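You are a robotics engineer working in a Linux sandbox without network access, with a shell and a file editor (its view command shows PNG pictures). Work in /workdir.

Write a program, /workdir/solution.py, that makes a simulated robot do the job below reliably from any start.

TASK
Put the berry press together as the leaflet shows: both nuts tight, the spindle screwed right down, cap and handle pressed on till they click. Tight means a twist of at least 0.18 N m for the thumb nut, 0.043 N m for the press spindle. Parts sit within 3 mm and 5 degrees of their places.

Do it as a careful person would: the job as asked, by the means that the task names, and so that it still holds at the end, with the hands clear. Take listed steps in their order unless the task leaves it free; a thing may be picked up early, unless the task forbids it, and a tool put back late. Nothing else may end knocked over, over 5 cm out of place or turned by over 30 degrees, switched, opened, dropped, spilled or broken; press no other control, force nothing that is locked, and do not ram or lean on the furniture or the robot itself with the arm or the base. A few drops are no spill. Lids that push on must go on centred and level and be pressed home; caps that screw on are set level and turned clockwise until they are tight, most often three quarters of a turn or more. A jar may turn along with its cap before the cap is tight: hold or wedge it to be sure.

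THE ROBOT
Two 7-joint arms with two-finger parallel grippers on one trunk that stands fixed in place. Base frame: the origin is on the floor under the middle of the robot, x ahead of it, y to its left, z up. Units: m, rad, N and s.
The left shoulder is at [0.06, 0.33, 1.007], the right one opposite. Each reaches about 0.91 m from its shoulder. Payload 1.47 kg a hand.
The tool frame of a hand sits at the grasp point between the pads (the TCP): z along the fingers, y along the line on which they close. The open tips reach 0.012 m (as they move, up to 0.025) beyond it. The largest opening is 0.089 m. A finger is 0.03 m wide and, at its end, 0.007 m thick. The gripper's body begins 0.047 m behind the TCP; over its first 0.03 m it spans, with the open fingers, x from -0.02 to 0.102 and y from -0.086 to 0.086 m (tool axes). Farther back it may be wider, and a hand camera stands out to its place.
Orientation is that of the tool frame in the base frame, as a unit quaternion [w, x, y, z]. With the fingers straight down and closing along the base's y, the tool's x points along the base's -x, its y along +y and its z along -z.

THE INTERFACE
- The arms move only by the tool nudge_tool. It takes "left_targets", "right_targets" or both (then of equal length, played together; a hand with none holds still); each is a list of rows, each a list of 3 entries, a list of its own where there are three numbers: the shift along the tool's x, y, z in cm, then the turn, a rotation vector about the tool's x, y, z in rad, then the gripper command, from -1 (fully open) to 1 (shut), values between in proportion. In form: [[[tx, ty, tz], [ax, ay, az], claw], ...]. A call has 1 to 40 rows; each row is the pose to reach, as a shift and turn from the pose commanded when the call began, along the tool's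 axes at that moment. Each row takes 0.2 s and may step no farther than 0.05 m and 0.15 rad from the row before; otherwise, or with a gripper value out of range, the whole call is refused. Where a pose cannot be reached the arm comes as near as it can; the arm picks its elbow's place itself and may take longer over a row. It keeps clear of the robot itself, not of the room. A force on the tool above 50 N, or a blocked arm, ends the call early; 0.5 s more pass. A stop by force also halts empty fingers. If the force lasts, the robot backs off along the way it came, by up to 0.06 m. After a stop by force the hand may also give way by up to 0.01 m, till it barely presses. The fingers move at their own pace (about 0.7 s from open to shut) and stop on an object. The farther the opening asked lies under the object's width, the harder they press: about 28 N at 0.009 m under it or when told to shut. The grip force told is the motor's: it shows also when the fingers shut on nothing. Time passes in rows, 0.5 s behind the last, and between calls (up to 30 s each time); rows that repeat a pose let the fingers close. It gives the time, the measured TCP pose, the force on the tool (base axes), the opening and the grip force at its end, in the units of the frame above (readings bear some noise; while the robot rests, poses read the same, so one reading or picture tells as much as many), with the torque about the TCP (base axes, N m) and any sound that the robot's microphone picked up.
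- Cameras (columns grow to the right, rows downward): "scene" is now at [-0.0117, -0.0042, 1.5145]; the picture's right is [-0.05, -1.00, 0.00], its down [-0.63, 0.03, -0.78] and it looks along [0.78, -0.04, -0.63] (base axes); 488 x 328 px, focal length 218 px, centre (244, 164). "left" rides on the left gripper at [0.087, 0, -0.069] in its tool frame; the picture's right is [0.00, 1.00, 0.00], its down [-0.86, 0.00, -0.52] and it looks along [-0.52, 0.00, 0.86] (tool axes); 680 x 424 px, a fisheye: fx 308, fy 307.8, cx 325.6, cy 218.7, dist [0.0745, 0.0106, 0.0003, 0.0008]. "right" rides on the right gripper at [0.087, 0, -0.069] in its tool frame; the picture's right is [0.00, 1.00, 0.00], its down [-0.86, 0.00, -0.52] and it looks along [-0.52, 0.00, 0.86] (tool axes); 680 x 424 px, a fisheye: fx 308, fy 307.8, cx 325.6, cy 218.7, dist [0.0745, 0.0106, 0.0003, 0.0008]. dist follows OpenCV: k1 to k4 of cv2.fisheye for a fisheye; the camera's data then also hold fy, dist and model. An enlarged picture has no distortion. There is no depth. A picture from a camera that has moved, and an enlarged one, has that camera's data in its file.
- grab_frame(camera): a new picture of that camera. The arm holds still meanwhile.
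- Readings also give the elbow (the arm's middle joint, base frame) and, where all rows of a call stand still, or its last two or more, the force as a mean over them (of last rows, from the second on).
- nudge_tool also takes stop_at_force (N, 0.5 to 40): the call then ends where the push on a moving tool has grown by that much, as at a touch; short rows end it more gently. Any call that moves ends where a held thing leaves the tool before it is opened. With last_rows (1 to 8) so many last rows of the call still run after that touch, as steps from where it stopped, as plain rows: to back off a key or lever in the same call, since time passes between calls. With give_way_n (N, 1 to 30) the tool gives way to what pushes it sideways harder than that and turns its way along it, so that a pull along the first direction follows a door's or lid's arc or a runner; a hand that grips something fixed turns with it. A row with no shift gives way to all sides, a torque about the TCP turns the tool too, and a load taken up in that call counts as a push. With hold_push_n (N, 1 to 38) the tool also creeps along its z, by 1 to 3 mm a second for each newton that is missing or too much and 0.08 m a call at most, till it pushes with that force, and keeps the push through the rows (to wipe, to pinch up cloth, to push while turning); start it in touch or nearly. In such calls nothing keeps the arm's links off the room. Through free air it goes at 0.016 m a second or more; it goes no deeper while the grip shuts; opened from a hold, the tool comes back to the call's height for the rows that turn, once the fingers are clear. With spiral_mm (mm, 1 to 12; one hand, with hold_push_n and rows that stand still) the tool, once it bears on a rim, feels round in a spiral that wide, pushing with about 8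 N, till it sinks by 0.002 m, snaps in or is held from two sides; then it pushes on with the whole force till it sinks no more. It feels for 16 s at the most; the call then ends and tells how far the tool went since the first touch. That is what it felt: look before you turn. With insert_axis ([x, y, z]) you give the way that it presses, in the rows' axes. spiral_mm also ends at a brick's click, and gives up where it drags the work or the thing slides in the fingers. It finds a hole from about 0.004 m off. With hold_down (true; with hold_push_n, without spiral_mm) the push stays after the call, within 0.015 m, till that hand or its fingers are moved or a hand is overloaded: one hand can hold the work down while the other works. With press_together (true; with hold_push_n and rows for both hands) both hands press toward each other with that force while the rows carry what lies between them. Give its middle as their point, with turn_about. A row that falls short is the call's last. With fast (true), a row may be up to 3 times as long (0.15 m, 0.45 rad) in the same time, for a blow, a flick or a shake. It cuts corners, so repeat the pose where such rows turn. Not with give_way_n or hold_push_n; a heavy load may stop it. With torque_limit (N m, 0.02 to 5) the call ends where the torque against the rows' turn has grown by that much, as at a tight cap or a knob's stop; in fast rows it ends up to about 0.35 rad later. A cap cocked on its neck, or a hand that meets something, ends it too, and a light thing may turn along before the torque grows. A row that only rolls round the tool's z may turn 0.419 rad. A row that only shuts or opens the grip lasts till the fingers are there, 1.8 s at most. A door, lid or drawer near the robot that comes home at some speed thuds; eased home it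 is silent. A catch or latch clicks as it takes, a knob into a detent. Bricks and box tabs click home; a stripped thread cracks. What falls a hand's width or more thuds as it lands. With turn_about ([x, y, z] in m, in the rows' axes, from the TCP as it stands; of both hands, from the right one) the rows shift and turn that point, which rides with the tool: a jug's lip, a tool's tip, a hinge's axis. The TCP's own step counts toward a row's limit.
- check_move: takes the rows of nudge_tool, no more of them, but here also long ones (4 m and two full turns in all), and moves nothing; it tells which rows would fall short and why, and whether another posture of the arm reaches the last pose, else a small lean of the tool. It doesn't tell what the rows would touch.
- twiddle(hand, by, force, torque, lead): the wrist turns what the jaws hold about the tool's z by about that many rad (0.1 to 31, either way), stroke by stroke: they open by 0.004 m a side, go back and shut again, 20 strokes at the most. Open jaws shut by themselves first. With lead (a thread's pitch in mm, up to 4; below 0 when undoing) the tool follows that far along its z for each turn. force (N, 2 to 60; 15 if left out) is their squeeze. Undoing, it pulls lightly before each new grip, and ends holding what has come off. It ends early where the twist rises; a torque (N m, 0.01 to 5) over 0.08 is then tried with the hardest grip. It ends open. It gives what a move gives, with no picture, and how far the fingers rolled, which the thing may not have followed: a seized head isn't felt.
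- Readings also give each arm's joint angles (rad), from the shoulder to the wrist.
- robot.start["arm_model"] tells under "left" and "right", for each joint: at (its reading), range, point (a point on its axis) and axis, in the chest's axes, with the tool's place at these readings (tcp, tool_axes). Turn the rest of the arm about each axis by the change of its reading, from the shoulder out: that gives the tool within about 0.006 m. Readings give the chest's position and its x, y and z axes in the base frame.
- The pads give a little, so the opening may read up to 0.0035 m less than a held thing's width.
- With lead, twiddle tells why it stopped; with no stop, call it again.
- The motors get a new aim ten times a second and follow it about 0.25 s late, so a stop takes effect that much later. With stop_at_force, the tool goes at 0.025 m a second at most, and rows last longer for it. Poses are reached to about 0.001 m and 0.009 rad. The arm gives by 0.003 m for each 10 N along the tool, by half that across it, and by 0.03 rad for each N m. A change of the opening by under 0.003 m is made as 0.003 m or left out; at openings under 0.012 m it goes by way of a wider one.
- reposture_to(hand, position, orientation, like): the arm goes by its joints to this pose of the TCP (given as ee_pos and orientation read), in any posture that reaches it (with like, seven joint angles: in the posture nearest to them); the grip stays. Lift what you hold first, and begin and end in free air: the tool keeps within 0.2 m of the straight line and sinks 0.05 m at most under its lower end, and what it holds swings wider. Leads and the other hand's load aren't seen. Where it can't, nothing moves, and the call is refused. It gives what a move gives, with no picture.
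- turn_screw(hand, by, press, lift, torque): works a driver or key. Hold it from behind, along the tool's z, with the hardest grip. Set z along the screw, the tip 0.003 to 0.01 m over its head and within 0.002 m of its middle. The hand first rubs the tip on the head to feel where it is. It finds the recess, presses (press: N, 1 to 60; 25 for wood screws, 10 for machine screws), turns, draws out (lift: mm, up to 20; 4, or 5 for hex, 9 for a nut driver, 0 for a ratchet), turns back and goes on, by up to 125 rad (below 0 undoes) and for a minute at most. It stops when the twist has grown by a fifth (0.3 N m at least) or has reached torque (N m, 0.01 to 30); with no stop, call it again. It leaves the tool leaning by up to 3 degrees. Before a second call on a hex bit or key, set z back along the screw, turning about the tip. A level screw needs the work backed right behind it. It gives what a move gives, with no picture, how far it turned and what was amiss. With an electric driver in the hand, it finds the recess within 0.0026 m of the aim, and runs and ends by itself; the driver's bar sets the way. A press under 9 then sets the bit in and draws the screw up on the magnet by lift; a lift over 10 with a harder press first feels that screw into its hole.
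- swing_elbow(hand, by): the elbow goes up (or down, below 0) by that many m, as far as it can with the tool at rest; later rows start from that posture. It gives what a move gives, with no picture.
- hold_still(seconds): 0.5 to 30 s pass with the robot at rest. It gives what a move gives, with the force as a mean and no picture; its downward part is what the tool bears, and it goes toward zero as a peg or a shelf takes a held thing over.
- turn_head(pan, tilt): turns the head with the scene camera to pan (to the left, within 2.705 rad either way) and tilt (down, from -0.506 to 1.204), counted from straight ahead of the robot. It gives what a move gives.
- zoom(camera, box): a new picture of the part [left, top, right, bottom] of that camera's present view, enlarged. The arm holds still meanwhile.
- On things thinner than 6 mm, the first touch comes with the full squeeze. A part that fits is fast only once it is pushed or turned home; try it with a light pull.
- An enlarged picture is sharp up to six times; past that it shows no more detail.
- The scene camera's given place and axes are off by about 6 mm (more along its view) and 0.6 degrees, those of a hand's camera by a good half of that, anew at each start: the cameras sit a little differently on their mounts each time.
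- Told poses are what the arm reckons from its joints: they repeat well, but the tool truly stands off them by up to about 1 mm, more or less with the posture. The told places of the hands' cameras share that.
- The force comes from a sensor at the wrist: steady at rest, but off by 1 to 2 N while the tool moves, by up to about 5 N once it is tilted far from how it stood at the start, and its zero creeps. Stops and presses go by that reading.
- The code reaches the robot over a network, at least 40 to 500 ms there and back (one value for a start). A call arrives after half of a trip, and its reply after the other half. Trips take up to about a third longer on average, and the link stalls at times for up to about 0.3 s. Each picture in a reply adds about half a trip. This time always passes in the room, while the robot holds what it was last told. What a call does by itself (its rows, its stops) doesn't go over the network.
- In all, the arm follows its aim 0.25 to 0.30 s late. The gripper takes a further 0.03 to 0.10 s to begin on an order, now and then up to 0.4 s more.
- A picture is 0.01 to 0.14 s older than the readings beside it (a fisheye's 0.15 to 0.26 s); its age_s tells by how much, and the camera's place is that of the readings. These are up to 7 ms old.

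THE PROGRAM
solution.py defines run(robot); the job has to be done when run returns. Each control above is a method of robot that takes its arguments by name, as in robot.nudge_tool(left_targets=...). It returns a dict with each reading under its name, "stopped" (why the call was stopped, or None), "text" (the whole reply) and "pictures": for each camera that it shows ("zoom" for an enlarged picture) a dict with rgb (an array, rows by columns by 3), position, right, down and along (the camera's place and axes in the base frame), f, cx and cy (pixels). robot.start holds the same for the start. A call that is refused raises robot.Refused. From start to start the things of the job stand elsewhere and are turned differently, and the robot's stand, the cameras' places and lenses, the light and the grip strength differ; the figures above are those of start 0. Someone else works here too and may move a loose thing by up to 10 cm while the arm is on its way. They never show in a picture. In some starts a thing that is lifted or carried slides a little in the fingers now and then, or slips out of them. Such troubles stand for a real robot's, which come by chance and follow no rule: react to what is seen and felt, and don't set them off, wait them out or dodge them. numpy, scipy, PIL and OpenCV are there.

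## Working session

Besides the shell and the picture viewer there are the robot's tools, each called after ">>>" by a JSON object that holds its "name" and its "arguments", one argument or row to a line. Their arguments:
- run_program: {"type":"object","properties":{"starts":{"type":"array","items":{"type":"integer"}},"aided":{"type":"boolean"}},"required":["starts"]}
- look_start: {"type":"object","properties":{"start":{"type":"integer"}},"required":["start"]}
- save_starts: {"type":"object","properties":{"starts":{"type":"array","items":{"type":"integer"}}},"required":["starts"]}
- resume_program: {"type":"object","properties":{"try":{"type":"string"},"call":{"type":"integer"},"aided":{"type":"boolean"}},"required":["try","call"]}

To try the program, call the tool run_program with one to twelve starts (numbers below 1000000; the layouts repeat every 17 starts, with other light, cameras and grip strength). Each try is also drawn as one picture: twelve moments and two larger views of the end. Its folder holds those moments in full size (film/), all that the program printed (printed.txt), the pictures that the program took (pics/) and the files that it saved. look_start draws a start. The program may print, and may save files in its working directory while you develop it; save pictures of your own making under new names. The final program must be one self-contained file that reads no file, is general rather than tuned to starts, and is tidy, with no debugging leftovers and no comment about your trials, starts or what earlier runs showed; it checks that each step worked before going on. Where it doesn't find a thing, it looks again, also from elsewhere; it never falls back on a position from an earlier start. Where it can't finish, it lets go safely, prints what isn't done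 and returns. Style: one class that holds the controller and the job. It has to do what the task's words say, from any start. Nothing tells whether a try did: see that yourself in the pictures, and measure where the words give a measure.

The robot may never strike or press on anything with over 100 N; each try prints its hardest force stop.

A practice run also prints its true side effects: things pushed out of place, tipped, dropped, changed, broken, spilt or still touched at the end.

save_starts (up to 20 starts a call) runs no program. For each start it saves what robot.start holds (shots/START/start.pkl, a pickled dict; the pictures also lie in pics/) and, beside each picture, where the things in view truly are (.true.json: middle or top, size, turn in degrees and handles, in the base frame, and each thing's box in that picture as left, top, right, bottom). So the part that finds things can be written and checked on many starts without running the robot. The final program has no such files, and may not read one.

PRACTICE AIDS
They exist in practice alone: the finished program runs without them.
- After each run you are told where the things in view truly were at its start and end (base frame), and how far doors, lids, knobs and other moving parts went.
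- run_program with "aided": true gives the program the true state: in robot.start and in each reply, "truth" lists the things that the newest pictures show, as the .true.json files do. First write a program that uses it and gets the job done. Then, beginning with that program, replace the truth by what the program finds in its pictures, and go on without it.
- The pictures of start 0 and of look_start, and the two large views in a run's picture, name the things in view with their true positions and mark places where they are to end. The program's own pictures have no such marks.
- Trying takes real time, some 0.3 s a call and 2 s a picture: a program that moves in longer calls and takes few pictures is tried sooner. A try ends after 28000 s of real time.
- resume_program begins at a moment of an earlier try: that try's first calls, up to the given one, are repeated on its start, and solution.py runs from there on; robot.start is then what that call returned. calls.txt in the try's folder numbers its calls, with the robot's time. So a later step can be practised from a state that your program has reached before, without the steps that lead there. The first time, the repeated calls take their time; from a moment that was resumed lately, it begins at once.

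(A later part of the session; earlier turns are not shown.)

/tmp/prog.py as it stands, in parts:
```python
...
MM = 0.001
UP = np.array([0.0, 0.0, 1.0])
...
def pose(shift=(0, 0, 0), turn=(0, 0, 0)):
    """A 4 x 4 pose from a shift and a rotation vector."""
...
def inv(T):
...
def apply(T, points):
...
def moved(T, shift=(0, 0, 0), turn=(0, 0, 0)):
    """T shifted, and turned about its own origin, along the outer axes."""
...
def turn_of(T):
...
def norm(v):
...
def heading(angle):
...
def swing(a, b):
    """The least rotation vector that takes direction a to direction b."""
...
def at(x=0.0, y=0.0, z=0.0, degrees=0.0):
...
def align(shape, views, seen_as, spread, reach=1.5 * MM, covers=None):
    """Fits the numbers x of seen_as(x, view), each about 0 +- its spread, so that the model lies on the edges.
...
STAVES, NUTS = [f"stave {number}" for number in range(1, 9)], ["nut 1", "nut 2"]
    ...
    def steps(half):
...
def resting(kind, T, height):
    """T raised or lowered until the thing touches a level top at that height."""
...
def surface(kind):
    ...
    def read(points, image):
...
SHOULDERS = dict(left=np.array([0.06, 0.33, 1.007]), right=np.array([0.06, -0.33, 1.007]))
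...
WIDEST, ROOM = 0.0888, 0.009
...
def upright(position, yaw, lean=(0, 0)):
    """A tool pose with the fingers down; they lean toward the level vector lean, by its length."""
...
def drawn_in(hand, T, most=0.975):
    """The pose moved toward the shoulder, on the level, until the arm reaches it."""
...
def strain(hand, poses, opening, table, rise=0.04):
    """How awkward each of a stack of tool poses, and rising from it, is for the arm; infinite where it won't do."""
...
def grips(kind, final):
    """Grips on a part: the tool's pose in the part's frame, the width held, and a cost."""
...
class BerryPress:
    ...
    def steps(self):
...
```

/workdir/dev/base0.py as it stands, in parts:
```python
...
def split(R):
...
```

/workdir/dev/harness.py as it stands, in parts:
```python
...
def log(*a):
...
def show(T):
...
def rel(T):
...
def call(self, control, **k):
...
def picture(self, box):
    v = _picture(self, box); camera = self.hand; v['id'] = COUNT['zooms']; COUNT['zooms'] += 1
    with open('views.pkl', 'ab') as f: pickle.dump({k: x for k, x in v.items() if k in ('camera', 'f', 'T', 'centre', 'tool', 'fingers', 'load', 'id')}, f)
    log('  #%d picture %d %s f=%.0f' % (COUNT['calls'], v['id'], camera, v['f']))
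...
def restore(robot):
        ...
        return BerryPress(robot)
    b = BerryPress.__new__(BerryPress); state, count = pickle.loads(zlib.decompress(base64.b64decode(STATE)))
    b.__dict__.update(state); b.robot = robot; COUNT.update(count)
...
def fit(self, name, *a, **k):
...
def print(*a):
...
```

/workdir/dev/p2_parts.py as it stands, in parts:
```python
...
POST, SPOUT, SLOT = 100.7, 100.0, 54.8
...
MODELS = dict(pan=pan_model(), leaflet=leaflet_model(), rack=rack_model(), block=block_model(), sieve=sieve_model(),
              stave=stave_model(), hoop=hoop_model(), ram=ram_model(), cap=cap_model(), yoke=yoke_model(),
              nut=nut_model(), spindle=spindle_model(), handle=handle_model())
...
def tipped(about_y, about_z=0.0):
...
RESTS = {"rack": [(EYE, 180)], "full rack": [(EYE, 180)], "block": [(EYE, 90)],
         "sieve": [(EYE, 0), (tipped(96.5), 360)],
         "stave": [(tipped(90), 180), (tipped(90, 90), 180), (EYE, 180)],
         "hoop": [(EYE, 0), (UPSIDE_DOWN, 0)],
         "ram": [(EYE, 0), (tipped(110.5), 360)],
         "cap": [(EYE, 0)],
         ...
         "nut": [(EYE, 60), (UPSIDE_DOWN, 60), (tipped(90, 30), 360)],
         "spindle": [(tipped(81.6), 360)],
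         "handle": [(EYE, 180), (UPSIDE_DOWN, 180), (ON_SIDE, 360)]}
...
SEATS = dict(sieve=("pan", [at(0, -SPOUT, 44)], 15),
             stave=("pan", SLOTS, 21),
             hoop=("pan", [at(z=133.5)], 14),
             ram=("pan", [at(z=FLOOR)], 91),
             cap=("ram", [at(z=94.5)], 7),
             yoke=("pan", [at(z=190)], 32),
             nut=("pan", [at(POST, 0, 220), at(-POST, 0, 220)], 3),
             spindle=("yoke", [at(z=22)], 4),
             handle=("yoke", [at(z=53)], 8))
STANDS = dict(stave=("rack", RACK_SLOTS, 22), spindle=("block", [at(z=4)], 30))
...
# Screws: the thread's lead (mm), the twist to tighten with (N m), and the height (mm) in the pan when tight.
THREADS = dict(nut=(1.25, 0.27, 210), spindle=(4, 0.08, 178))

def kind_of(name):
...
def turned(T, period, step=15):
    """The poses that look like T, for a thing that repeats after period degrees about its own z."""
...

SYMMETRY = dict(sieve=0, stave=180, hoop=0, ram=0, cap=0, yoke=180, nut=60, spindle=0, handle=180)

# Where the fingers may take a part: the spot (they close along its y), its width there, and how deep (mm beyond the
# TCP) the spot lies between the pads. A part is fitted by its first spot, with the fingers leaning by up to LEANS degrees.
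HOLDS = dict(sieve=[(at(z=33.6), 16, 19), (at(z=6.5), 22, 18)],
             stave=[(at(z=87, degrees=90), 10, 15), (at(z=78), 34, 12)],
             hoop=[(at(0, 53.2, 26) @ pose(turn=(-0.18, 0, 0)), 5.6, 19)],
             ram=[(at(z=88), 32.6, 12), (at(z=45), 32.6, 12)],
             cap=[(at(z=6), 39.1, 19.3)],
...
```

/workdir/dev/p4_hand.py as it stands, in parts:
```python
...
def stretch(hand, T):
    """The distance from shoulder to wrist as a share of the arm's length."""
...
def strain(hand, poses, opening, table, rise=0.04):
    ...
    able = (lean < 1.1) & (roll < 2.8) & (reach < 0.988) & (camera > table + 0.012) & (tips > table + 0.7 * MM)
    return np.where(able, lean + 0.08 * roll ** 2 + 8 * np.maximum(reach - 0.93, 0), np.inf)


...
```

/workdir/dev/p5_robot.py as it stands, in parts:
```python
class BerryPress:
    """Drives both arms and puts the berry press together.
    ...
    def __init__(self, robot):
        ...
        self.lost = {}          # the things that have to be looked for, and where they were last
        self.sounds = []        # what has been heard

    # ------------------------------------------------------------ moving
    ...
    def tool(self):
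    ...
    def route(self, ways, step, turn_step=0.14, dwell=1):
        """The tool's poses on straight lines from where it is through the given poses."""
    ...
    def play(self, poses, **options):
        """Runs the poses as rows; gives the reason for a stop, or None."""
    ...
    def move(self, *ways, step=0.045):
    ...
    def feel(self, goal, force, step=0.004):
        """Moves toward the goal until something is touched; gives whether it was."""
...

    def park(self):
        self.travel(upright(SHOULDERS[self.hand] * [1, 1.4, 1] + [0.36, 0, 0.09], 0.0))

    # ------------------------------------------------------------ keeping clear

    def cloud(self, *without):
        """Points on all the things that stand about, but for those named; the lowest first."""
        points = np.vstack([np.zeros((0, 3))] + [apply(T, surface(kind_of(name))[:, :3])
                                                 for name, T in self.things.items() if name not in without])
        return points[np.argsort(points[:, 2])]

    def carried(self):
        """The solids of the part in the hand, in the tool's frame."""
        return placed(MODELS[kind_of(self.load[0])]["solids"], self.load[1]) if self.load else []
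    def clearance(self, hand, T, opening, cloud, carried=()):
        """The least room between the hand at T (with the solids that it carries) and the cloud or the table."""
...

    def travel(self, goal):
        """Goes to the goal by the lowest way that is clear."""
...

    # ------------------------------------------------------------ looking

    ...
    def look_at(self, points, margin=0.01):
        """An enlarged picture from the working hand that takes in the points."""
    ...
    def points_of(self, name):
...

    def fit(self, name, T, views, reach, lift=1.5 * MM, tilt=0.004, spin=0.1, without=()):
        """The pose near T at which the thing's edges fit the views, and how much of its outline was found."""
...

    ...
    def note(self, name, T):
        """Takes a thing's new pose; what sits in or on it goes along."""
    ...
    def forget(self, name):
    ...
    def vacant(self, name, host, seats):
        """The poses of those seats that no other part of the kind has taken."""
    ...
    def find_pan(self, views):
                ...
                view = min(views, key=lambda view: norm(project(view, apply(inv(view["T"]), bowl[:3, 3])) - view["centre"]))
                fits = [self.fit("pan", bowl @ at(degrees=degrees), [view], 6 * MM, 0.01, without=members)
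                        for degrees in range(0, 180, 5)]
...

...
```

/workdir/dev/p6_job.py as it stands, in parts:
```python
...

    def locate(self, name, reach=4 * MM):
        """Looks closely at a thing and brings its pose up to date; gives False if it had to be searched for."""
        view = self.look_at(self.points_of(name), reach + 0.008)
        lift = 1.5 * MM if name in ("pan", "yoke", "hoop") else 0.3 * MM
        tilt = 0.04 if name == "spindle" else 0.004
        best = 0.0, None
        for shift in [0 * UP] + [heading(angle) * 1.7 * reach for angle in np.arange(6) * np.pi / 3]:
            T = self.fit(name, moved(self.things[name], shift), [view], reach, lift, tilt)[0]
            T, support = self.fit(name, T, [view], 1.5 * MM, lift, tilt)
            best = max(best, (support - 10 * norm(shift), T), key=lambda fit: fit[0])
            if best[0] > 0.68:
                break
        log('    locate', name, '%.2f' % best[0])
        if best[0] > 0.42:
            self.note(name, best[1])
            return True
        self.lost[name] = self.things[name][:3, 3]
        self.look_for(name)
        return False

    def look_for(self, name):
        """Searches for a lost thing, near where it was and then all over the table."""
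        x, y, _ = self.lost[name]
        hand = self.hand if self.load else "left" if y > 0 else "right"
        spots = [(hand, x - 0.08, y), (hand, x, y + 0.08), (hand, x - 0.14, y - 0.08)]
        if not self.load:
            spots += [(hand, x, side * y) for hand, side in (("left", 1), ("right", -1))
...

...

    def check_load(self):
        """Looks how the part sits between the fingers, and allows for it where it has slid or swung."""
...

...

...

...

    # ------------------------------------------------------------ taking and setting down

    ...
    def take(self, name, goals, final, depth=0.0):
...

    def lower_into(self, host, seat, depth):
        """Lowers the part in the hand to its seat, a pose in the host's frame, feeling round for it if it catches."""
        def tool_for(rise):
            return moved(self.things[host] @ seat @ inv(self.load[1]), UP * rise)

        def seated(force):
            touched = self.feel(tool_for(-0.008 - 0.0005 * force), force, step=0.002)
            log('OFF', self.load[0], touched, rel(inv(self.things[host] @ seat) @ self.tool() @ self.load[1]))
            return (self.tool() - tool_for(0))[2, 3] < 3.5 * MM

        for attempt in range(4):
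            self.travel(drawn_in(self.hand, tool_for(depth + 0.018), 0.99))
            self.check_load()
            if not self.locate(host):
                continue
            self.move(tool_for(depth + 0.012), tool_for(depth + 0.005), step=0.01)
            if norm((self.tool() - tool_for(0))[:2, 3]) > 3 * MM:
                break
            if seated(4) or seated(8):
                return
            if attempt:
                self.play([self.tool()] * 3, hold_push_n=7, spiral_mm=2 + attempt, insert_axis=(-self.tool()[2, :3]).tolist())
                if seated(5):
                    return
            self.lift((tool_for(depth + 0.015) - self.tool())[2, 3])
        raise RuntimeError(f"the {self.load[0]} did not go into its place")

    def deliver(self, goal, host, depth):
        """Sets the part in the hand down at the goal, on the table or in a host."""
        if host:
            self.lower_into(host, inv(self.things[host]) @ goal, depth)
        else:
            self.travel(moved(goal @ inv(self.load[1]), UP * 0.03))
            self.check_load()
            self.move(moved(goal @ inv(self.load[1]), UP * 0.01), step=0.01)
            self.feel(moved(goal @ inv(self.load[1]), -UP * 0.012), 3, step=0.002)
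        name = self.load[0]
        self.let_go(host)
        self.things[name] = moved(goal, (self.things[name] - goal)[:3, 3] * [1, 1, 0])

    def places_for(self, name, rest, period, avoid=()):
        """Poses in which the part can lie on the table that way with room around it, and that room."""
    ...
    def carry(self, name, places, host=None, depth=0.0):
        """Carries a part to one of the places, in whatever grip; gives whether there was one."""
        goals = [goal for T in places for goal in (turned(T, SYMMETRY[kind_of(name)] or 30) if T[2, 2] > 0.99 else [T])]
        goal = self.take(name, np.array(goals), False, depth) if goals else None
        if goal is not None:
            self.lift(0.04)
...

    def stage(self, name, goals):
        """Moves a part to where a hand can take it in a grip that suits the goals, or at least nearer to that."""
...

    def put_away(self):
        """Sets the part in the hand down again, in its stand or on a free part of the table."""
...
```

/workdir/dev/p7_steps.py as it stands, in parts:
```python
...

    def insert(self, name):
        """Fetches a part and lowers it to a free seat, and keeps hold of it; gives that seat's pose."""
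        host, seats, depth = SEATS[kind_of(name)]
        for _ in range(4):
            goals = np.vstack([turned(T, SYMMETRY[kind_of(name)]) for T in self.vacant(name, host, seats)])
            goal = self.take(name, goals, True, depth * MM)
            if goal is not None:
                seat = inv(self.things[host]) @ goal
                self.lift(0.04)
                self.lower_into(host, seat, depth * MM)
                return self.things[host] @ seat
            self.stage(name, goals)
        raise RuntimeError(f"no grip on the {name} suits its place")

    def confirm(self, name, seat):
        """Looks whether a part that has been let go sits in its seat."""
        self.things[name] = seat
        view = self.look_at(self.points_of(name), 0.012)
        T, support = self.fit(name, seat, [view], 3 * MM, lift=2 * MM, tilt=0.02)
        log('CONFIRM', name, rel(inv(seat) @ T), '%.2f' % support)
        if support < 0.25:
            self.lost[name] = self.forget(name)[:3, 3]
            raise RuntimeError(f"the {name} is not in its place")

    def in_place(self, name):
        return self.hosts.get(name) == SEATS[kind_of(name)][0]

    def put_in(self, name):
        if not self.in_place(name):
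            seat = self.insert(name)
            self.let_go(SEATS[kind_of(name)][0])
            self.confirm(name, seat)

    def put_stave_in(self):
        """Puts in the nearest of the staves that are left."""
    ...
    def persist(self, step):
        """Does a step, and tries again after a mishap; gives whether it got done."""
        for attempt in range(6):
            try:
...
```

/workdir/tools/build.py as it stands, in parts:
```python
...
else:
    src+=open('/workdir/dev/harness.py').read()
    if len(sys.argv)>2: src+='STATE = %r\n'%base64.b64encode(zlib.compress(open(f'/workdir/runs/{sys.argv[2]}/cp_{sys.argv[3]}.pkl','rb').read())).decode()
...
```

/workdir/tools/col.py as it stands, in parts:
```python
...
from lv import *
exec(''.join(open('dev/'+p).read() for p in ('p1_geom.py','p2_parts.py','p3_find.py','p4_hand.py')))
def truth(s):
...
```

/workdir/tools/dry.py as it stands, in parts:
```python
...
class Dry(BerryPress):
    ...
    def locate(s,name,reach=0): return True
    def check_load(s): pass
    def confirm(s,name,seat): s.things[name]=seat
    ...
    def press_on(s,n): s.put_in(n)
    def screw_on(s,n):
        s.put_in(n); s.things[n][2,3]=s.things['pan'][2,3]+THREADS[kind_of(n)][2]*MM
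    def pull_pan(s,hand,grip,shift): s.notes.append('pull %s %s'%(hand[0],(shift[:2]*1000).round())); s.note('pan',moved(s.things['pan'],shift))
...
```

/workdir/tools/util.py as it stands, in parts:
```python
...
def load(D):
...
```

```bash
cd /workdir; cp -r dev dev_ctx4; python3 - <<'E'
import re
def sub(path,old,new):
    s=open(path).read(); assert s.count(old)==1,(path,s.count(old),old[:60]); open(path,'w').write(s.replace(old,new))
def between(path,a,b,new):
    s=open(path).read(); i=s.index(a); j=s.index(b,i); open(path,'w').write(s[:i]+new+s[j:])
P2,P5,P6,P7=['dev/'+n for n in('p2_parts.py','p5_robot.py','p6_job.py','p7_steps.py')]
sub(P2,'tipped(110.5)','tipped(111.2)'); sub(P2,'tipped(81.6)','tipped(82.7)')
sub(P2,'spindle=("yoke", [at(z=22)], 4)','spindle=("yoke", [at(z=6)], 19)')
sub(P2,'nut=("pan", [at(POST, 0, 220), at(-POST, 0, 220)], 3)','nut=("pan", [at(POST, 0, 219), at(-POST, 0, 219)], 3)')
sub(P2,'nut=(1.25, 0.27, 210), spindle=(4, 0.08, 178)','nut=(1.25, 0.27, 211.5), spindle=(4, 0.08, 179.7)')
sub(P2,'yoke=("pan", [at(z=190)], 32)','yoke=("pan", [at(z=190.5)], 32)')

sub(P5,'''        self.sounds = []        # what has been heard
''','''        self.doubts = {}        # how often in a row a thing was not recognised where it should be
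        self.awkward = []       # poses in which a part could not be gripped as needed
        self.posture = {}       # each arm's joint angles when it is parked
        self.sounds = []        # what has been heard
''')
between(P5,'    def park(self):','    # ------------------------------------------------------------ keeping clear','''    def park(self):
        """Takes the hand to its side of the table, and the arm back to its usual posture."""
        hand = self.hand
        T = upright(SHOULDERS[hand] * [1, 1.4, 1] + [0.36, 0, 0.09], 0.0)
        stopped = self.play(self.route(self.clear_way(T), 0.045))
        if stopped and self.tool()[2, 3] < 1.0:
            raise RuntimeError(stopped)
        joints = np.array(self.reading[hand + "_joint angles"])
        usual = self.posture.setdefault(hand, joints)
        if not self.load and (stopped or np.abs(joints - usual).max() > 0.6):
            self.call("reposture_to", hand=hand, position=T[:3, 3].tolist(), orientation=[0, 1, 0, 0], like=usual.tolist())

''')
between(P5,'    def travel(self, goal):','    # ------------------------------------------------------------ looking','''    def spare_room(self, goal):
        """A function that tells, for a pose on the way to the goal, how much more room there is than is needed."""
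        hand, start, cloud, carried = self.hand, self.tool(), self.cloud(), self.carried()
        opening = self.opening() if self.load else max(self.opening(), self.gap[hand])
        ends = [(T, max(self.clearance(hand, T, opening, cloud, carried), 0) - 1.5 * MM) for T in (start, goal)]

        def spare(T):
            needs = [room + 0.25 * norm((T - end)[:2, 3]) + 0.03 * norm(turn_of(inv(end) @ T)) for end, room in ends]
            return self.clearance(hand, T, opening, cloud, carried) - min(0.025, *needs)

        return spare

    def clear_way(self, goal):
        """The corners of the lowest way to the goal that is clear."""
        start, spare, best = self.tool(), self.spare_room(goal), (-np.inf, None)
        for height in np.arange(min(start[2, 3], goal[2, 3]), max(1.17, start[2, 3] + 0.01), 0.035):
            ways = [drawn_in(self.hand, moved(T, UP * (height - T[2, 3]))) for T in (start, goal) if height > T[2, 3] + MM]
            least = np.inf
            for T in self.route(ways + [goal], 0.02, 0.2, dwell=0):
                least = min(least, spare(T))
                if least <= best[0]:
                    break
            else:
                best = least, ways + [goal]
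            if best[0] >= 0:
                break
        return best[1]

    def travel(self, goal):
        """Goes to the goal by a clear way; a load is carried low for as long as there is room."""
        climb = (goal - self.tool())[2, 3]
        if self.load and climb > 0.05:
            spare, level = self.spare_room(goal), self.route([moved(goal, -UP * climb)], 0.02, 0.2, dwell=0)
            low = list(itertools.takewhile(lambda T: spare(T) >= 0, level))
            if len(low) > 6:
                self.move(low[-4])
        self.move(*self.clear_way(goal))

''')
sub(P5,'lift=1.5 * MM, tilt=0.004, spin=0.1, without=()','lift=1.5 * MM, tilt=1e-4, spin=0.1, without=()')
sub(P5,'[view], 6 * MM, 0.01, without=members)','[view], 6 * MM, 0.01, 0.004, without=members)')

between(P6,'    def locate(self, name','    def look_for','''    def locate(self, name, reach=4 * MM):
        """Looks closely at a thing and brings its pose up to date; gives False if it had to be searched for."""
        kind, known = kind_of(name), self.things[name]
        view = self.look_at(self.points_of(name), reach + 0.008)
        lift = 1.5 * MM if name in ("pan", "yoke", "hoop") else 0.3 * MM
        tilt = 0.04 if name == "spindle" and name in self.hosts else 0.004
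        if name != "pan" and name not in self.hosts and norm(resting(kind, known, self.table) - known) < 6 * MM:
            known, tilt = resting(kind, known, self.table), 1e-4
        shifts = [0 * UP] + [heading(k * np.pi / 3) * share * reach for share in (0.6, 1.7) for k in range(6)]
        best = 0.0, None
        for shift, degrees in itertools.product(shifts, (0, 20, -20) if kind == "nut" else (0,)):
            T = self.fit(name, moved(known @ at(degrees=degrees), shift), [view], reach, lift, tilt)[0]
            T, support = self.fit(name, T, [view], 1.5 * MM, lift, tilt)
            best = max(best, (support - 5 * norm(shift), T), key=lambda fit: fit[0])
            if best[0] > 0.72:
                break
        log('    locate', name, '%.2f' % best[0])
        doubts = self.doubts.pop(name, 0)
        if best[0] > 0.42 - 0.07 * min(doubts, 2):
            self.note(name, best[1])
            return True
        self.lost[name], self.doubts[name] = known[:3, 3], doubts + 1
        self.look_for(name)
        return False

''')
between(P6,'    def check_load(self):','    # ------------------------------------------------------------ taking and','''    def check_load(self, held):
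        """Looks whether the part still sits in the fingers as it was gripped, and allows for a slide or a swing."""
        name, camera, down = self.load[0], inv(self.mount[self.hand]), -self.tool()[2, :3]
        pivot = at(z=17) @ pose(turn=(0, np.arctan2(down[0], down[2]), 0))
        view = self.look_at(apply(self.tool() @ held, surface(kind_of(name))[:200, :3]), 0.018)
        covers = self.covers(dict(view, load=[]))

        def slid(x):
            return pivot @ pose(x[:3], x[3:]) @ inv(pivot) @ held

        def fitted(slide, swung, freedom, penalty):
            """Only the numbers that have the freedom are taken over; the others take up the grip's small errors."""
            x, spread = np.array([0, 0, slide, 0, swung, 0]), np.maximum(freedom, [0.3 * MM] * 3 + [0.005] * 3)
            for reach in max(1.5 * MM, 1.5 * freedom[2]), 1.5 * MM:
                step, support = align(MODELS[kind_of(name)], [view], lambda step, _: camera @ slid(x + step), spread, reach,
                                      lambda _: covers)
                x = x + step
            log('    load', penalty, rel(pose(x[:3], x[3:])), '%.2f' % support)
            return support - penalty, slid(x * (np.array(freedom) > 0))

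        fits = [fitted(0, 0, [0] * 6, 0)]
        if fits[0][0] < 0.8:
            fits += [fitted(slide * MM, 0, [0, 0, 2 * MM, 0, 0, 0], 0.08) for slide in (3, 6, 10)]
        if max(fit[0] for fit in fits) < 0.45:
            fits += [fitted(slide * MM, swung, [MM, 0, 3 * MM, 0, 0.1, 0], 0.22)
                     for slide in (0, 7) for swung in (-0.4, -0.2, -0.07, 0.07, 0.2, 0.4)]
        self.load = name, max(fits, key=lambda fit: fit[0])[1]

''')
between(P6,'    def lower_into(self','    def places_for','''    def lower_into(self, host, seat, depth):
        """Lowers the part in the hand to its seat, a pose in the host's frame, feeling round for it if it catches."""
        name, held = self.load

        def tool_for(rise):
            return moved(self.things[host] @ seat @ inv(self.load[1]), UP * rise)

        def seated(force):
            touched = self.feel(tool_for(-0.008 - 0.0005 * force), force, step=0.002)
            log('OFF', self.load[0], touched, rel(inv(self.things[host] @ seat) @ self.tool() @ self.load[1]))
            return (self.tool() - tool_for(0))[2, 3] < np.clip(0.4 * depth, 3.5 * MM, 8 * MM)

        for attempt in range(4):
            self.travel(drawn_in(self.hand, tool_for(depth + 0.018), 0.99))
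            self.check_load(held)
            if not self.locate(host):
                continue
            self.move(tool_for(depth + 0.013), tool_for(depth + 0.007), step=0.01)
            if norm((self.tool() - tool_for(0))[:2, 3]) > 3 * MM:
                break
            if seated(4) or seated(8):
                return
            if attempt:
                self.play([self.tool()] * 3, hold_push_n=7, spiral_mm=2 + attempt, insert_axis=(-self.tool()[2, :3]).tolist())
                if seated(5):
                    return
            self.lift((tool_for(depth + 0.015) - self.tool())[2, 3])
        raise RuntimeError(f"the {name} did not go into its place")

    def deliver(self, goal, host, depth):
        """Sets the part in the hand down at the goal, on the table or in a host; one that may roll is looked at again."""
        name, held = self.load
        if host:
            self.lower_into(host, inv(self.things[host]) @ goal, depth)
        else:
            self.travel(moved(goal @ inv(held), UP * 0.03))
            self.check_load(held)
            self.move(moved(goal @ inv(self.load[1]), UP * 0.01), step=0.01)
            self.feel(moved(goal @ inv(self.load[1]), -UP * 0.012), 3, step=0.002)
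        self.let_go(host)
        self.things[name] = moved(goal, (self.things[name] - goal)[:3, 3] * [1, 1, 0])
        if self.tool()[2, 2] > -0.9:
            self.park()
        if abs(goal[2, 2]) < 0.99:
            self.lost[name] = goal[:3, 3]
            self.look_for(name)

''')
between(P6,'    def stage(self','    def put_away','''    def handiest(self, name, places, goals, final):
        """Those of the places (pairs of pose and room) from which one grip takes the part to a goal, the best first."""
        kind = kind_of(name)
        places = [(T, room) for T, room in places
                  if all(norm((T - other)[:3, 3]) + 0.05 * norm((T - other)[:3, 2]) > 0.04 for other in self.awkward)]
        if not places or not len(goals):
            return []
        poses, costs = np.array([alike(kind, T) for T, _ in places]), np.inf
        goals = np.vstack([alike(kind, T) for T in goals])
        for hand, (grip, width, cost) in itertools.product(SHOULDERS, grips(kind, final)):
            cost += strain(hand, goals @ grip, width + ROOM, self.table).min()
            if cost < np.inf:
                costs = np.minimum(costs, cost + strain(hand, poses.reshape(-1, 4, 4) @ grip, width + ROOM, self.table))
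        costs = np.broadcast_to(costs, poses[..., 0, 0].size).reshape(len(places), -1).min(1) - [10 * room for _, room in places]
        return [places[index][0] for index in np.argsort(costs)[:min(np.isfinite(costs).sum(), 150)]]

    def stage(self, name, goals):
        """Moves a part one step nearer to where a hand can take it in a grip that suits the goals.

        Best is a hole that holds it upright, then upright on the table; else it is laid so that it can be stood up."""
        kind, onward = kind_of(name), []
        self.awkward.append(self.things[name])
        for host, seats, depth in [SEATS[kind]] * (kind == "spindle") + [STANDS[kind]] * 1 if kind in STANDS else []:
            places = self.handiest(name, [(T, 0) for T in self.vacant(name, host, seats)], goals, True)
            if self.carry(name, places, host, depth * MM):
                return
            onward += places
        for rest, period in sorted(RESTS[kind], key=lambda rest: -rest[0][2, 2]):
            final = rest[2, 2] > 0.99
            places = self.handiest(name, self.places_for(name, rest, period), goals if final else onward, final)
            if self.carry(name, places):
                return
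            onward += places[::10]
        raise RuntimeError(f"no grip was found on the {name}")

''')
sub(P6,'''        goals = [goal for T in places for goal in (turned(T, SYMMETRY[kind_of(name)] or 30) if T[2, 2] > 0.99 else [T])]
        goal = self.take(name, np.array(goals), False, depth) if goals else None
''','''        goals = [goal for T in places for goal in alike(kind_of(name), T)]
        goal = self.take(name, np.array(goals), False, depth) if goals else None
''')
sub(P6,'''        for host, seats, depth in [SEATS[kind]] * (kind == "spindle") + [STANDS[kind]] * 1 if kind in STANDS else []:
''','''        for host, seats, depth in dict(stave=[STANDS["stave"]], spindle=[SEATS["spindle"], STANDS["spindle"]]).get(kind, []):
''')
sub(P2,'''SYMMETRY = dict(sieve=0, stave=180, hoop=0, ram=0, cap=0, yoke=180, nut=60, spindle=0, handle=180)
''','''SYMMETRY = dict(sieve=0, stave=180, hoop=0, ram=0, cap=0, yoke=180, nut=60, spindle=0, handle=180)


def alike(kind, T):
    """The poses that are as good as T and differ from it by a turn about the vertical."""
    return turned(T, SYMMETRY[kind], 30) if abs(T[2, 2]) > 0.99 else T[None]

''')
between(P7,'    def insert(self','    def in_place','''    def insert(self, name):
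        """Fetches a part and lowers it to a free seat, unless it is there, and keeps hold of it; gives the seat's pose."""
        host, seats, depth = SEATS[kind_of(name)]
        for _ in range(5):
            there, free = self.in_place(name), self.vacant(name, host, seats)
            if there:
                nearest = min(free, key=lambda T: norm((T - self.things[name])[:2, 3]))
                free = [moved(nearest, UP * (self.things[name] - nearest)[2, 3])]
            goals = np.vstack([turned(T, SYMMETRY[kind_of(name)]) for T in free])
            goal = self.take(name, goals, True, 0 if there else depth * MM)
            if goal is not None:
                seat = inv(self.things[host]) @ goal
                if there:
                    self.move(moved(self.tool(), (goal - self.tool())[:3, 3] * [1, 1, 0]), step=0.002)
                else:
                    self.lift(0.04)
                    self.lower_into(host, seat, depth * MM)
                return self.things[host] @ seat
            if there:
                break
            self.stage(name, free)
        raise RuntimeError(f"no grip on the {name} suits its place")

    def confirm(self, name, seat):
        """Looks whether a part that has been let go sits in its seat."""
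        self.things[name] = seat
        view = self.look_at(self.points_of(name), 0.012)
        T, support = self.fit(name, seat, [view], 3 * MM, lift=2 * MM, tilt=0.02)
        log('CONFIRM', name, rel(inv(seat) @ T), '%.2f' % support)
        if support < 0.25 or norm((T - seat)[:3, 3]) > 4 * MM:
            self.lost[name] = self.forget(name)[:3, 3]
            raise RuntimeError(f"the {name} is not in its place")

''')
sub(P7,'''        if not self.in_place(name):
            seat = self.insert(name)
        elif self.take(name, np.array([seat := self.things[name]]), True) is None:
            raise RuntimeError(f"the {name} is out of reach")
        self.things[name], self.hosts[name], self.load = seat, host, None
''','''        self.things[name], self.hosts[name], self.load = self.insert(name), host, None
''')
sub(P7,'for attempt in range(6):','for attempt in range(8):')
H='dev/harness.py'
sub(H,"pickle.dump({k: x for k, x in v.items() if k in ('camera', 'f', 'T', 'centre', 'tool', 'fingers', 'load', 'id')}, f)",
 "pickle.dump(dict({k: x for k, x in v.items() if k in ('camera', 'f', 'T', 'centre', 'tool', 'fingers', 'load', 'id')}, state={k: x for k, x in self.__dict__.items() if k not in ('robot', 'reading')}, opening=self.opening()), f)")
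sub(H,"    b = BerryPress.__new__(BerryPress); state","    b = BerryPress.__new__(BerryPress); b.doubts, b.awkward, b.posture = {}, [], {}; state")
E
cd tools; python3 - <<'E'
s=open('dry.py').read()
s=s.replace("def check_load(s): pass","def check_load(s,held): pass\n    def look_for(s,name): del s.lost[name]\n    def call(s,*a,**k): return {}")
s=s.replace("""    def screw_on(s,n):
        s.put_in(n);""","""    def screw_on(s,n):
        seat=s.insert(n); s.let_go(SEATS[kind_of(n)][0]); s.things[n]=seat;""")
open('dry.py','w').write(s)
E
export OMP_NUM_THREADS=1 OPENBLAS_NUM_THREADS=1; (python3 dry.py 0 1 2 3 4 5 6 7 8 > /tmp/d1.txt &  python3 dry.py 9 10 11 12 13 14 15 16 > /tmp/d2.txt; wait); cat /tmp/d1.txt /tmp/d2.txt | cut -c1-400
```

```text
0 t13 short 0 sieve:r0 pull r [-124.  -40.] sieve:r0 hoop:l10 ram:l0 cap:l0 yoke:r10 nut1:r10 nut1:r0 nut2:r0 nut2:l0 spindle:r15 spindle:r23 spindle:l0 handle:r0
1 t11 short 0 pull l [-49.  10.] sieve:r10 hoop:l10 ram:l0 cap:r0 yoke:r0 nut1:r0 nut2:r0 spindle:r8 spindle:r23 spindle:r0 handle:r0
2 t7 short 0 pull l [-98.  21.] sieve:r0 hoop:l10 ram:l0 cap:r0 yoke:r0 nut1:r0 nut2:r0 nut2:l0 spindle:l22 spindle:l0 handle:r0
3 t11 short 0 pull r [-38. -12.] sieve:l0 hoop:l10 ram:l0 cap:l0 yoke:r0 nut1:r0 nut2:r0 nut2:l0 spindle:r8 spindle:r23 spindle:l0 handle:r0
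4 t10 short 0 spindle:r2 pull l [-47. -65.] sieve:r10 s5:l20 hoop:l10 ram:l0 cap:l0 yoke:r30 yoke:r0 nut1:r0 nut2:r0 spindle:r22 spindle:r0 handle:r0
5 t10 short 0 pull l [-98.  21.] sieve:r10 TIGHT2@28/32 s6:l20 s5:l20 hoop:l10 ram:l0 cap:r0 yoke:r0 nut1:r0 nut2:r0 spindle:r8 spindle:r23 spindle:r0 handle:r0
6 t6 short 0 pull l [ -8. -18.] sieve:r0 s5:l20 hoop:l10 ram:l0 cap:r0 yoke:r0 nut1:r0 nut2:r0 spindle:r22 spindle:r0 handle:r0
7 t9 short 0 pull l [-29.   9.] sieve:r0 hoop:l10 ram:l0 cap:r0 yoke:r0 nut1:r0 nut2:r0 spindle:r8 spindle:r23 spindle:r0 handle:r0
8 t9 short 0 pull l [-18.   8.] sieve:r0 TIGHT2@28/32 hoop:l10 ram:l0 cap:r0 yoke:r0 nut1:r0 nut2:r0 spindle:r8 spindle:r23 spindle:r0 handle:r0
9 t14 short 0 pull r [-40.  45.] pull l [-4. -9.] sieve:r10 sieve:l0 s8:l20 hoop:l10 ram:l0 cap:l0 yoke:r0 nut1:r0 nut2:r0 nut2:l0 spindle:r8 spindle:r23 spindle:l0 handle:l0
10 t12 short 0 hoop:l10 pull l [-74. -67.] pull r [-9. 29.] sieve:r0 s1:l20 hoop:l10 ram:l0 cap:l0 yoke:r20 yoke:r0 nut1:r0 nut2:r0 nut2:l0 spindle:r22 spindle:l0 handle:r0
11 t7 short 0 pull r [-57. -19.] sieve:r20 hoop:l10 ram:l0 cap:r0 yoke:r0 nut1:r0 nut2:r30 nut2:l0 spindle:r22 spindle:l0 handle:r0
12 t8 short 0 pull l [-119.   53.] sieve:r0 s2:l20 s1:l20 hoop:l10 ram:l0 cap:r0 yoke:r0 nut1:r0 nut2:r0 nut2:l0 spindle:r0 handle:r0
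13 t9 short 0 pull r [-152.  -49.] sieve:r0 hoop:l10 ram:l0 cap:r0 yoke:r0 nut1:r0 nut2:r0 spindle:r2 spindle:r23 spindle:r0 handle:r0
14 t9 short 13 pull l [-40.  45.] pull l [ -4. -40.] sieve:r0 s3:l50 s2:l50 s4:l10 s1:l10 s1:l20 hoop:l10 ram:l10 cap:r0 yoke:r30 yoke:r0 nut1:r20 nut1:l0 FAIL screw the nut 2 on RuntimeError('no grip was found on the nut 2')
15 t6 short 0 sieve:r0 hoop:l10 ram:l0 cap:l0 yoke:r0 nut1:r0 nut2:r0 spindle:r22 spindle:r0 handle:r0
16 t13 short 0 pull l [-57.  19.] sieve:r10 hoop:l10 ram:l0 cap:l0 yoke:r0 nut1:r0 nut2:r0 spindle:r8 spindle:r7 spindle:r23 spindle:r0 handle:r0
```

```bash
cd /workdir; python3 - <<'E'
s=open('dev/p4_hand.py').read()
s=s.replace("return np.where(able, lean + 0.08 * roll ** 2","return np.where(able, 0.7 * lean + 0.5 * lean ** 2 + 0.08 * roll ** 2")
open('dev/p4_hand.py','w').write(s)
E
cd tools; cat > t5.py <<'E'
from dry import *
b=Dry(14)
try:
    for words,step in b.steps(): step()
except Exception as e: print(words,e)
print(b.notes)
for k,T in b.things.items(): print(k,show(T),b.hosts.get(k))
name='nut 2'; free=b.vacant(name,'pan',SEATS['nut'][1]); print([show(T) for T in free])
pl=b.places_for(name,*RESTS['nut'][0]); print(len(pl)); h=b.handiest(name,pl,free,True); print(len(h),[show(T) for T in h[:3]])
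for hand in SHOULDERS:
    print(hand,stretch(hand,free[0]@grips('nut',True)[0][0]),[strain(hand,turned(free[0],60)@g[0],0.037,b.table,r).min() for g in grips('nut',True) for r in (0.023,0.04)])
E
export OMP_NUM_THREADS=1 OPENBLAS_NUM_THREADS=1; python3 t5.py
```

```text
screw the nut 2 on no grip was found on the nut 2
['pull l [-40.  45.]', 'pull l [ -4. -40.]', 'sieve:r0', 's7:l0', 's6:l0', 's8:l0', 's5:l0', 's3:l50', 's3:l0', 's2:l50', 's2:l0', 's4:l10', 's4:l0', 's1:l10', 's1:l20', 'hoop:l10', 'ram:l10', 'cap:r0', 'yoke:r30', 'yoke:r0', 'nut1:r20', 'nut1:l0']
pan [569.0 55.7 740.5 yaw 6.3 tilt 0.0] None
leaflet [938.2 75.1 742.5 yaw 0.6 tilt 0.0] None
rack [736.5 286.0 741.3 yaw 174.8 tilt 0.4] None
block [689.2 -164.6 740.5 yaw -0.7 tilt 0.0] None
handle [533.4 -354.1 740.5 yaw 72.7 tilt 0.1] None
nut 2 [621.7 -246.8 740.5 yaw -10.2 tilt 0.0] None
spindle [651.1 -111.0 745.9 yaw -113.7 tilt 81.6] None
sieve [580.0 -43.7 784.5 yaw 36.3 tilt 0.0] pan
stave 7 [553.7 3.0 792.2 yaw -106.2 tilt 0.0] pan
stave 6 [520.9 29.2 792.2 yaw -151.2 tilt 0.0] pan
stave 8 [617.0 82.1 792.2 yaw -151.2 tilt 0.0] pan
stave 5 [542.5 103.7 792.2 yaw -61.2 tilt 0.0] pan
stave 3 [516.3 70.9 792.2 yaw 163.8 tilt 0.0] pan
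stave 2 [621.6 40.4 792.2 yaw 163.8 tilt 0.0] pan
stave 4 [595.4 7.7 792.2 yaw 118.8 tilt 0.0] pan
stave 1 [584.2 108.3 792.2 yaw -106.2 tilt 0.0] pan
hoop [569.0 55.7 874.0 yaw -23.7 tilt 0.0] pan
ram [569.0 55.7 813.0 yaw 156.3 tilt 0.0] pan
cap [569.0 55.7 907.5 yaw 36.3 tilt 0.0] ram
yoke [569.0 55.7 931.0 yaw 6.3 tilt 0.0] pan
nut 1 [468.9 44.6 952.0 yaw -53.7 tilt 0.0] pan
['[669.0 66.8 959.5 yaw 6.3 tilt 0.0]']
711
0 []
left 0.9709851803715699 [np.float64(0.45628130662106964), np.float64(inf), np.float64(0.45628130662106964), np.float64(inf)]
right 1.0626476394477202 [np.float64(inf), np.float64(inf), np.float64(inf), np.float64(inf)]
```

```bash
cd /workdir; sed -i 's/cost += strain(hand, goals @ grip, width + ROOM, self.table).min()/cost += strain(hand, goals @ grip, width + ROOM, self.table, 0.02).min()/' dev/p6_job.py; cd tools; cat > drop.py <<'E'
# dry run: parts in all their rests at random places
from dry import *
rng=np.random.default_rng(int(sys.argv[1]))
order=['sieve','stave 1','hoop','ram','cap','yoke','nut 1','spindle','handle']
for n in map(int,sys.argv[2:]):
    b=Dry(n); out=[]
    import copy
    for words,step in b.steps():
        name=next((k for k in order if k in words),None)
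        if name:
            if name=='stave 1': name=min(STAVES,key=lambda name: norm(b.things[name][:3, 3] - SHOULDERS["left"]))
            for k,(rest,period) in enumerate(RESTS[kind_of(name)]):
                if k==0 and kind_of(name) not in('stave','spindle'): continue
                c=copy.deepcopy(b); c.notes=[]; c.forget(name); pl=c.places_for(name,rest,360); T=pl[rng.integers(len(pl))][0]; c.things[name]=T; t=time.time()
                try:
                    c.insert(name); r=''
                except RuntimeError as e: r='FAIL '+str(e)+' '+show(c.things[name])
                print(n,name,k,show(T),'t%.0f'%(time.time()-t),' '.join(x.split(':')[-1] for x in c.notes),r,flush=True)
        step()
E
export OMP_NUM_THREADS=1 OPENBLAS_NUM_THREADS=1; (python3 drop.py 1 14 0 3 > /tmp/d1.txt &  python3 drop.py 2 12 5 8 > /tmp/d2.txt; wait); cat /tmp/d1.txt /tmp/d2.txt | cut -c1-170
```

```text
14 sieve 1 [650.0 175.0 752.8 yaw 150.0 tilt 96.5] t2  FAIL no grip was found on the sieve [650.0 175.0 752.8 yaw 150.0 tilt 96.5]
14 stave 7 0 [650.0 525.0 745.5 yaw 150.0 tilt 90.0] t3  FAIL no grip was found on the stave 7 [650.0 525.0 745.5 yaw 150.0 tilt 90.0]
14 stave 7 1 [500.0 525.0 757.5 yaw -0.0 tilt 90.0] t1 l50 l0 
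14 stave 7 2 [625.0 -500.0 740.5 yaw -30.0 tilt 0.0] t0 r0 
14 hoop 1 [625.0 -425.0 769.5 yaw 0.0 tilt 180.0] t1  FAIL no grip was found on the hoop [625.0 -425.0 769.5 yaw 0.0 tilt 180.0]
14 ram 1 [625.0 -325.0 791.6 yaw 30.0 tilt 111.2] t5 r1 r51 r0 
14 yoke 1 [575.0 475.0 764.9 yaw 0.0 tilt 180.0] t5  FAIL no grip was found on the yoke [575.0 475.0 764.9 yaw 0.0 tilt 180.0]
14 yoke 2 [575.0 525.0 760.5 yaw -30.0 tilt 90.0] t2  FAIL no grip was found on the yoke [575.0 525.0 760.5 yaw -30.0 tilt 90.0]
14 nut 1 1 [775.0 450.0 756.7 yaw 0.0 tilt 180.0] t2  FAIL no grip was found on the nut 1 [775.0 450.0 756.7 yaw 0.0 tilt 180.0]
14 nut 1 2 [650.0 300.0 754.1 yaw 120.0 tilt 90.0] t1  FAIL no grip was found on the nut 1 [650.0 300.0 754.1 yaw 120.0 tilt 90.0]
14 spindle 0 [625.0 -225.0 746.8 yaw -60.0 tilt 82.7] t2 r23 l0 
14 handle 1 [525.0 -175.0 758.5 yaw 0.0 tilt 180.0] t2  FAIL no grip was found on the handle [525.0 -175.0 758.5 yaw 0.0 tilt 180.0]
14 handle 2 [525.0 -150.0 752.5 yaw 90.0 tilt 90.0] t1  FAIL no grip was found on the handle [525.0 -150.0 752.5 yaw 90.0 tilt 90.0]
0 sieve 1 [425.0 -425.0 750.5 yaw -60.0 tilt 96.5] t1  FAIL no grip was found on the sieve [425.0 -425.0 750.5 yaw -60.0 tilt 96.5]
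0 stave 3 0 [675.0 50.0 743.1 yaw 60.0 tilt 90.0] t2  FAIL no grip was found on the stave 3 [675.0 50.0 743.1 yaw 60.0 tilt 90.0]
0 stave 3 1 [600.0 -525.0 755.1 yaw -150.0 tilt 90.0] t1 r40 r0 
0 stave 3 2 [675.0 150.0 738.1 yaw -150.0 tilt 0.0] t0 l0 
0 hoop 1 [725.0 -450.0 767.1 yaw 0.0 tilt 180.0] t0  FAIL no grip was found on the hoop [725.0 -450.0 767.1 yaw 0.0 tilt 180.0]
0 ram 1 [750.0 -400.0 789.2 yaw 0.0 tilt 111.2] t3 r9 l61 l0 
0 yoke 1 [625.0 -525.0 762.5 yaw 0.0 tilt 180.0] t2  FAIL no grip was found on the yoke [625.0 -525.0 762.5 yaw 0.0 tilt 180.0]
0 yoke 2 [550.0 500.0 758.1 yaw -60.0 tilt 90.0] t2  FAIL no grip was found on the yoke [550.0 500.0 758.1 yaw -60.0 tilt 90.0]
0 nut 1 1 [425.0 -75.0 754.3 yaw 0.0 tilt 180.0] t1  FAIL no grip was found on the nut 1 [425.0 -75.0 754.3 yaw 0.0 tilt 180.0]
0 nut 1 2 [450.0 -500.0 751.7 yaw -30.0 tilt 90.0] t1  FAIL no grip was found on the nut 1 [450.0 -500.0 751.7 yaw -30.0 tilt 90.0]
0 spindle 0 [550.0 -175.0 744.4 yaw 180.0 tilt 82.7] t1 r43 l0 
0 handle 1 [725.0 75.0 756.1 yaw 0.0 tilt 180.0] t1  FAIL no grip was found on the handle [725.0 75.0 756.1 yaw 0.0 tilt 180.0]
0 handle 2 [750.0 50.0 750.1 yaw 90.0 tilt 90.0] t1  FAIL no grip was found on the handle [750.0 50.0 750.1 yaw 90.0 tilt 90.0]
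3 sieve 1 [475.0 -475.0 751.5 yaw 150.0 tilt 96.5] t1  FAIL no grip was found on the sieve [475.0 -475.0 751.5 yaw 150.0 tilt 96.5]
3 stave 2 0 [675.0 125.0 744.1 yaw -90.0 tilt 90.0] t2  FAIL no grip was found on the stave 2 [675.0 125.0 744.1 yaw -90.0 tilt 90.0]
3 stave 2 1 [575.0 -400.0 756.1 yaw 120.0 tilt 90.0] t1 r30 r0 
3 stave 2 2 [675.0 -350.0 739.1 yaw 90.0 tilt 0.0] t0 r0 
3 hoop 1 [550.0 -400.0 768.1 yaw 0.0 tilt 180.0] t0  FAIL no grip was found on the hoop [550.0 -400.0 768.1 yaw 0.0 tilt 180.0]
3 ram 1 [750.0 50.0 790.2 yaw 120.0 tilt 111.2] t1 l51 l0 
3 yoke 1 [725.0 -425.0 763.5 yaw 0.0 tilt 180.0] t2  FAIL no grip was found on the yoke [725.0 -425.0 763.5 yaw 0.0 tilt 180.0]
3 yoke 2 [775.0 -275.0 759.1 yaw 30.0 tilt 90.0] t2  FAIL no grip was found on the yoke [775.0 -275.0 759.1 yaw 30.0 tilt 90.0]
3 nut 1 1 [650.0 -375.0 755.3 yaw 0.0 tilt 180.0] t1  FAIL no grip was found on the nut 1 [650.0 -375.0 755.3 yaw 0.0 tilt 180.0]
3 nut 1 2 [725.0 -525.0 752.7 yaw 150.0 tilt 90.0] t1  FAIL no grip was found on the nut 1 [725.0 -525.0 752.7 yaw 150.0 tilt 90.0]
3 spindle 0 [750.0 -275.0 745.4 yaw -60.0 tilt 82.7] t2 r15 r23 l0 
3 handle 1 [650.0 -325.0 757.1 yaw 0.0 tilt 180.0] t1  FAIL no grip was found on the handle [650.0 -325.0 757.1 yaw 0.0 tilt 180.0]
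3 handle 2 [750.0 -400.0 751.1 yaw 150.0 tilt 90.0] t1  FAIL no grip was found on the handle [750.0 -400.0 751.1 yaw 150.0 tilt 90.0]
12 sieve 1 [425.0 -500.0 748.6 yaw -60.0 tilt 96.5] t2  FAIL no grip was found on the sieve [425.0 -500.0 748.6 yaw -60.0 tilt 96.5]
12 stave 8 0 [775.0 -325.0 741.2 yaw 60.0 tilt 90.0] t3  FAIL no grip was found on the stave 8 [775.0 -325.0 741.2 yaw 60.0 tilt 90.0]
12 stave 8 1 [450.0 525.0 753.2 yaw 120.0 tilt 90.0] t1 l30 l0 
12 stave 8 2 [575.0 400.0 736.2 yaw 90.0 tilt 0.0] t0 l0 
12 hoop 1 [600.0 375.0 765.2 yaw 0.0 tilt 180.0] t1  FAIL no grip was found on the hoop [600.0 375.0 765.2 yaw 0.0 tilt 180.0]
12 ram 1 [675.0 450.0 787.3 yaw -90.0 tilt 111.2] t5 l1 l61 l0 
12 yoke 1 [525.0 400.0 760.6 yaw 0.0 tilt 180.0] t5  FAIL no grip was found on the yoke [525.0 400.0 760.6 yaw 0.0 tilt 180.0]
12 yoke 2 [550.0 275.0 756.2 yaw 30.0 tilt 90.0] t2  FAIL no grip was found on the yoke [550.0 275.0 756.2 yaw 30.0 tilt 90.0]
12 nut 1 1 [375.0 -50.0 752.4 yaw 0.0 tilt 180.0] t2  FAIL no grip was found on the nut 1 [375.0 -50.0 752.4 yaw 0.0 tilt 180.0]
12 nut 1 2 [450.0 0.0 749.8 yaw -120.0 tilt 90.0] t1  FAIL no grip was found on the nut 1 [450.0 0.0 749.8 yaw -120.0 tilt 90.0]
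12 spindle 0 [750.0 -525.0 742.5 yaw -90.0 tilt 82.7] t4 r15 r23 l0 
12 handle 1 [700.0 -450.0 754.2 yaw 0.0 tilt 180.0] t2  FAIL no grip was found on the handle [700.0 -450.0 754.2 yaw 0.0 tilt 180.0]
12 handle 2 [750.0 -75.0 748.2 yaw -30.0 tilt 90.0] t1  FAIL no grip was found on the handle [750.0 -75.0 748.2 yaw -30.0 tilt 90.0]
5 sieve 1 [450.0 -475.0 753.1 yaw 60.0 tilt 96.5] t1  FAIL no grip was found on the sieve [450.0 -475.0 753.1 yaw 60.0 tilt 96.5]
5 stave 4 0 [775.0 -150.0 745.7 yaw -60.0 tilt 90.0] t2  FAIL no grip was found on the stave 4 [775.0 -150.0 745.7 yaw -60.0 tilt 90.0]
5 stave 4 1 [675.0 125.0 757.7 yaw 90.0 tilt 90.0] t2  FAIL no grip was found on the stave 4 [675.0 125.0 757.7 yaw 90.0 tilt 90.0]
5 stave 4 2 [625.0 525.0 740.7 yaw 180.0 tilt 0.0] t0 l0 
5 hoop 1 [575.0 275.0 769.7 yaw 0.0 tilt 180.0] t0  FAIL no grip was found on the hoop [575.0 275.0 769.7 yaw 0.0 tilt 180.0]
5 ram 1 [475.0 -275.0 791.8 yaw 60.0 tilt 111.2] t3 l14 l61 l0 
5 yoke 1 [525.0 300.0 765.1 yaw 0.0 tilt 180.0] t2  FAIL no grip was found on the yoke [525.0 300.0 765.1 yaw 0.0 tilt 180.0]
5 yoke 2 [575.0 375.0 760.7 yaw 90.0 tilt 90.0] t2  FAIL no grip was found on the yoke [575.0 375.0 760.7 yaw 90.0 tilt 90.0]
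5 nut 1 1 [700.0 -100.0 756.9 yaw 0.0 tilt 180.0] t1  FAIL no grip was found on the nut 1 [700.0 -100.0 756.9 yaw 0.0 tilt 180.0]
5 nut 1 2 [775.0 475.0 754.3 yaw 90.0 tilt 90.0] t1  FAIL no grip was found on the nut 1 [775.0 475.0 754.3 yaw 90.0 tilt 90.0]
5 spindle 0 [675.0 450.0 747.0 yaw 30.0 tilt 82.7] t3 l7 l23 r0 
5 handle 1 [450.0 150.0 758.7 yaw 0.0 tilt 180.0] t1  FAIL no grip was found on the handle [450.0 150.0 758.7 yaw 0.0 tilt 180.0]
5 handle 2 [475.0 -525.0 752.7 yaw 150.0 tilt 90.0] t1  FAIL no grip was found on the handle [475.0 -525.0 752.7 yaw 150.0 tilt 90.0]
8 sieve 1 [500.0 -425.0 758.7 yaw -120.0 tilt 96.5] t1  FAIL no grip was found on the sieve [500.0 -425.0 758.7 yaw -120.0 tilt 96.5]
8 stave 5 0 [675.0 -475.0 751.3 yaw -120.0 tilt 90.0] t2  FAIL no grip was found on the stave 5 [675.0 -475.0 751.3 yaw -120.0 tilt 90.0]
8 stave 5 1 [525.0 475.0 763.3 yaw 60.0 tilt 90.0] t0 l30 l0 
8 stave 5 2 [375.0 0.0 746.3 yaw 150.0 tilt 0.0] t0 r0 
8 hoop 1 [600.0 450.0 775.3 yaw 0.0 tilt 180.0] t0  FAIL no grip was found on the hoop [600.0 450.0 775.3 yaw 0.0 tilt 180.0]
8 ram 1 [775.0 400.0 797.4 yaw -150.0 tilt 111.2] t1 l53 l0 
8 yoke 1 [450.0 -275.0 770.7 yaw 0.0 tilt 180.0] t2  FAIL no grip was found on the yoke [450.0 -275.0 770.7 yaw 0.0 tilt 180.0]
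8 yoke 2 [600.0 450.0 766.3 yaw -30.0 tilt 90.0] t2  FAIL no grip was found on the yoke [600.0 450.0 766.3 yaw -30.0 tilt 90.0]
8 nut 1 1 [525.0 -525.0 762.5 yaw 0.0 tilt 180.0] t1  FAIL no grip was found on the nut 1 [525.0 -525.0 762.5 yaw 0.0 tilt 180.0]
8 nut 1 2 [450.0 -325.0 759.9 yaw -90.0 tilt 90.0] t1  FAIL no grip was found on the nut 1 [450.0 -325.0 759.9 yaw -90.0 tilt 90.0]
8 spindle 0 [550.0 225.0 752.6 yaw 120.0 tilt 82.7] t1 l43 r0 
8 handle 1 [625.0 -350.0 764.3 yaw 0.0 tilt 180.0] t1  FAIL no grip was found on the handle [625.0 -350.0 764.3 yaw 0.0 tilt 180.0]
8 handle 2 [550.0 -300.0 758.3 yaw 0.0 tilt 90.0] t1  FAIL no grip was found on the handle [550.0 -300.0 758.3 yaw 0.0 tilt 90.0]
```

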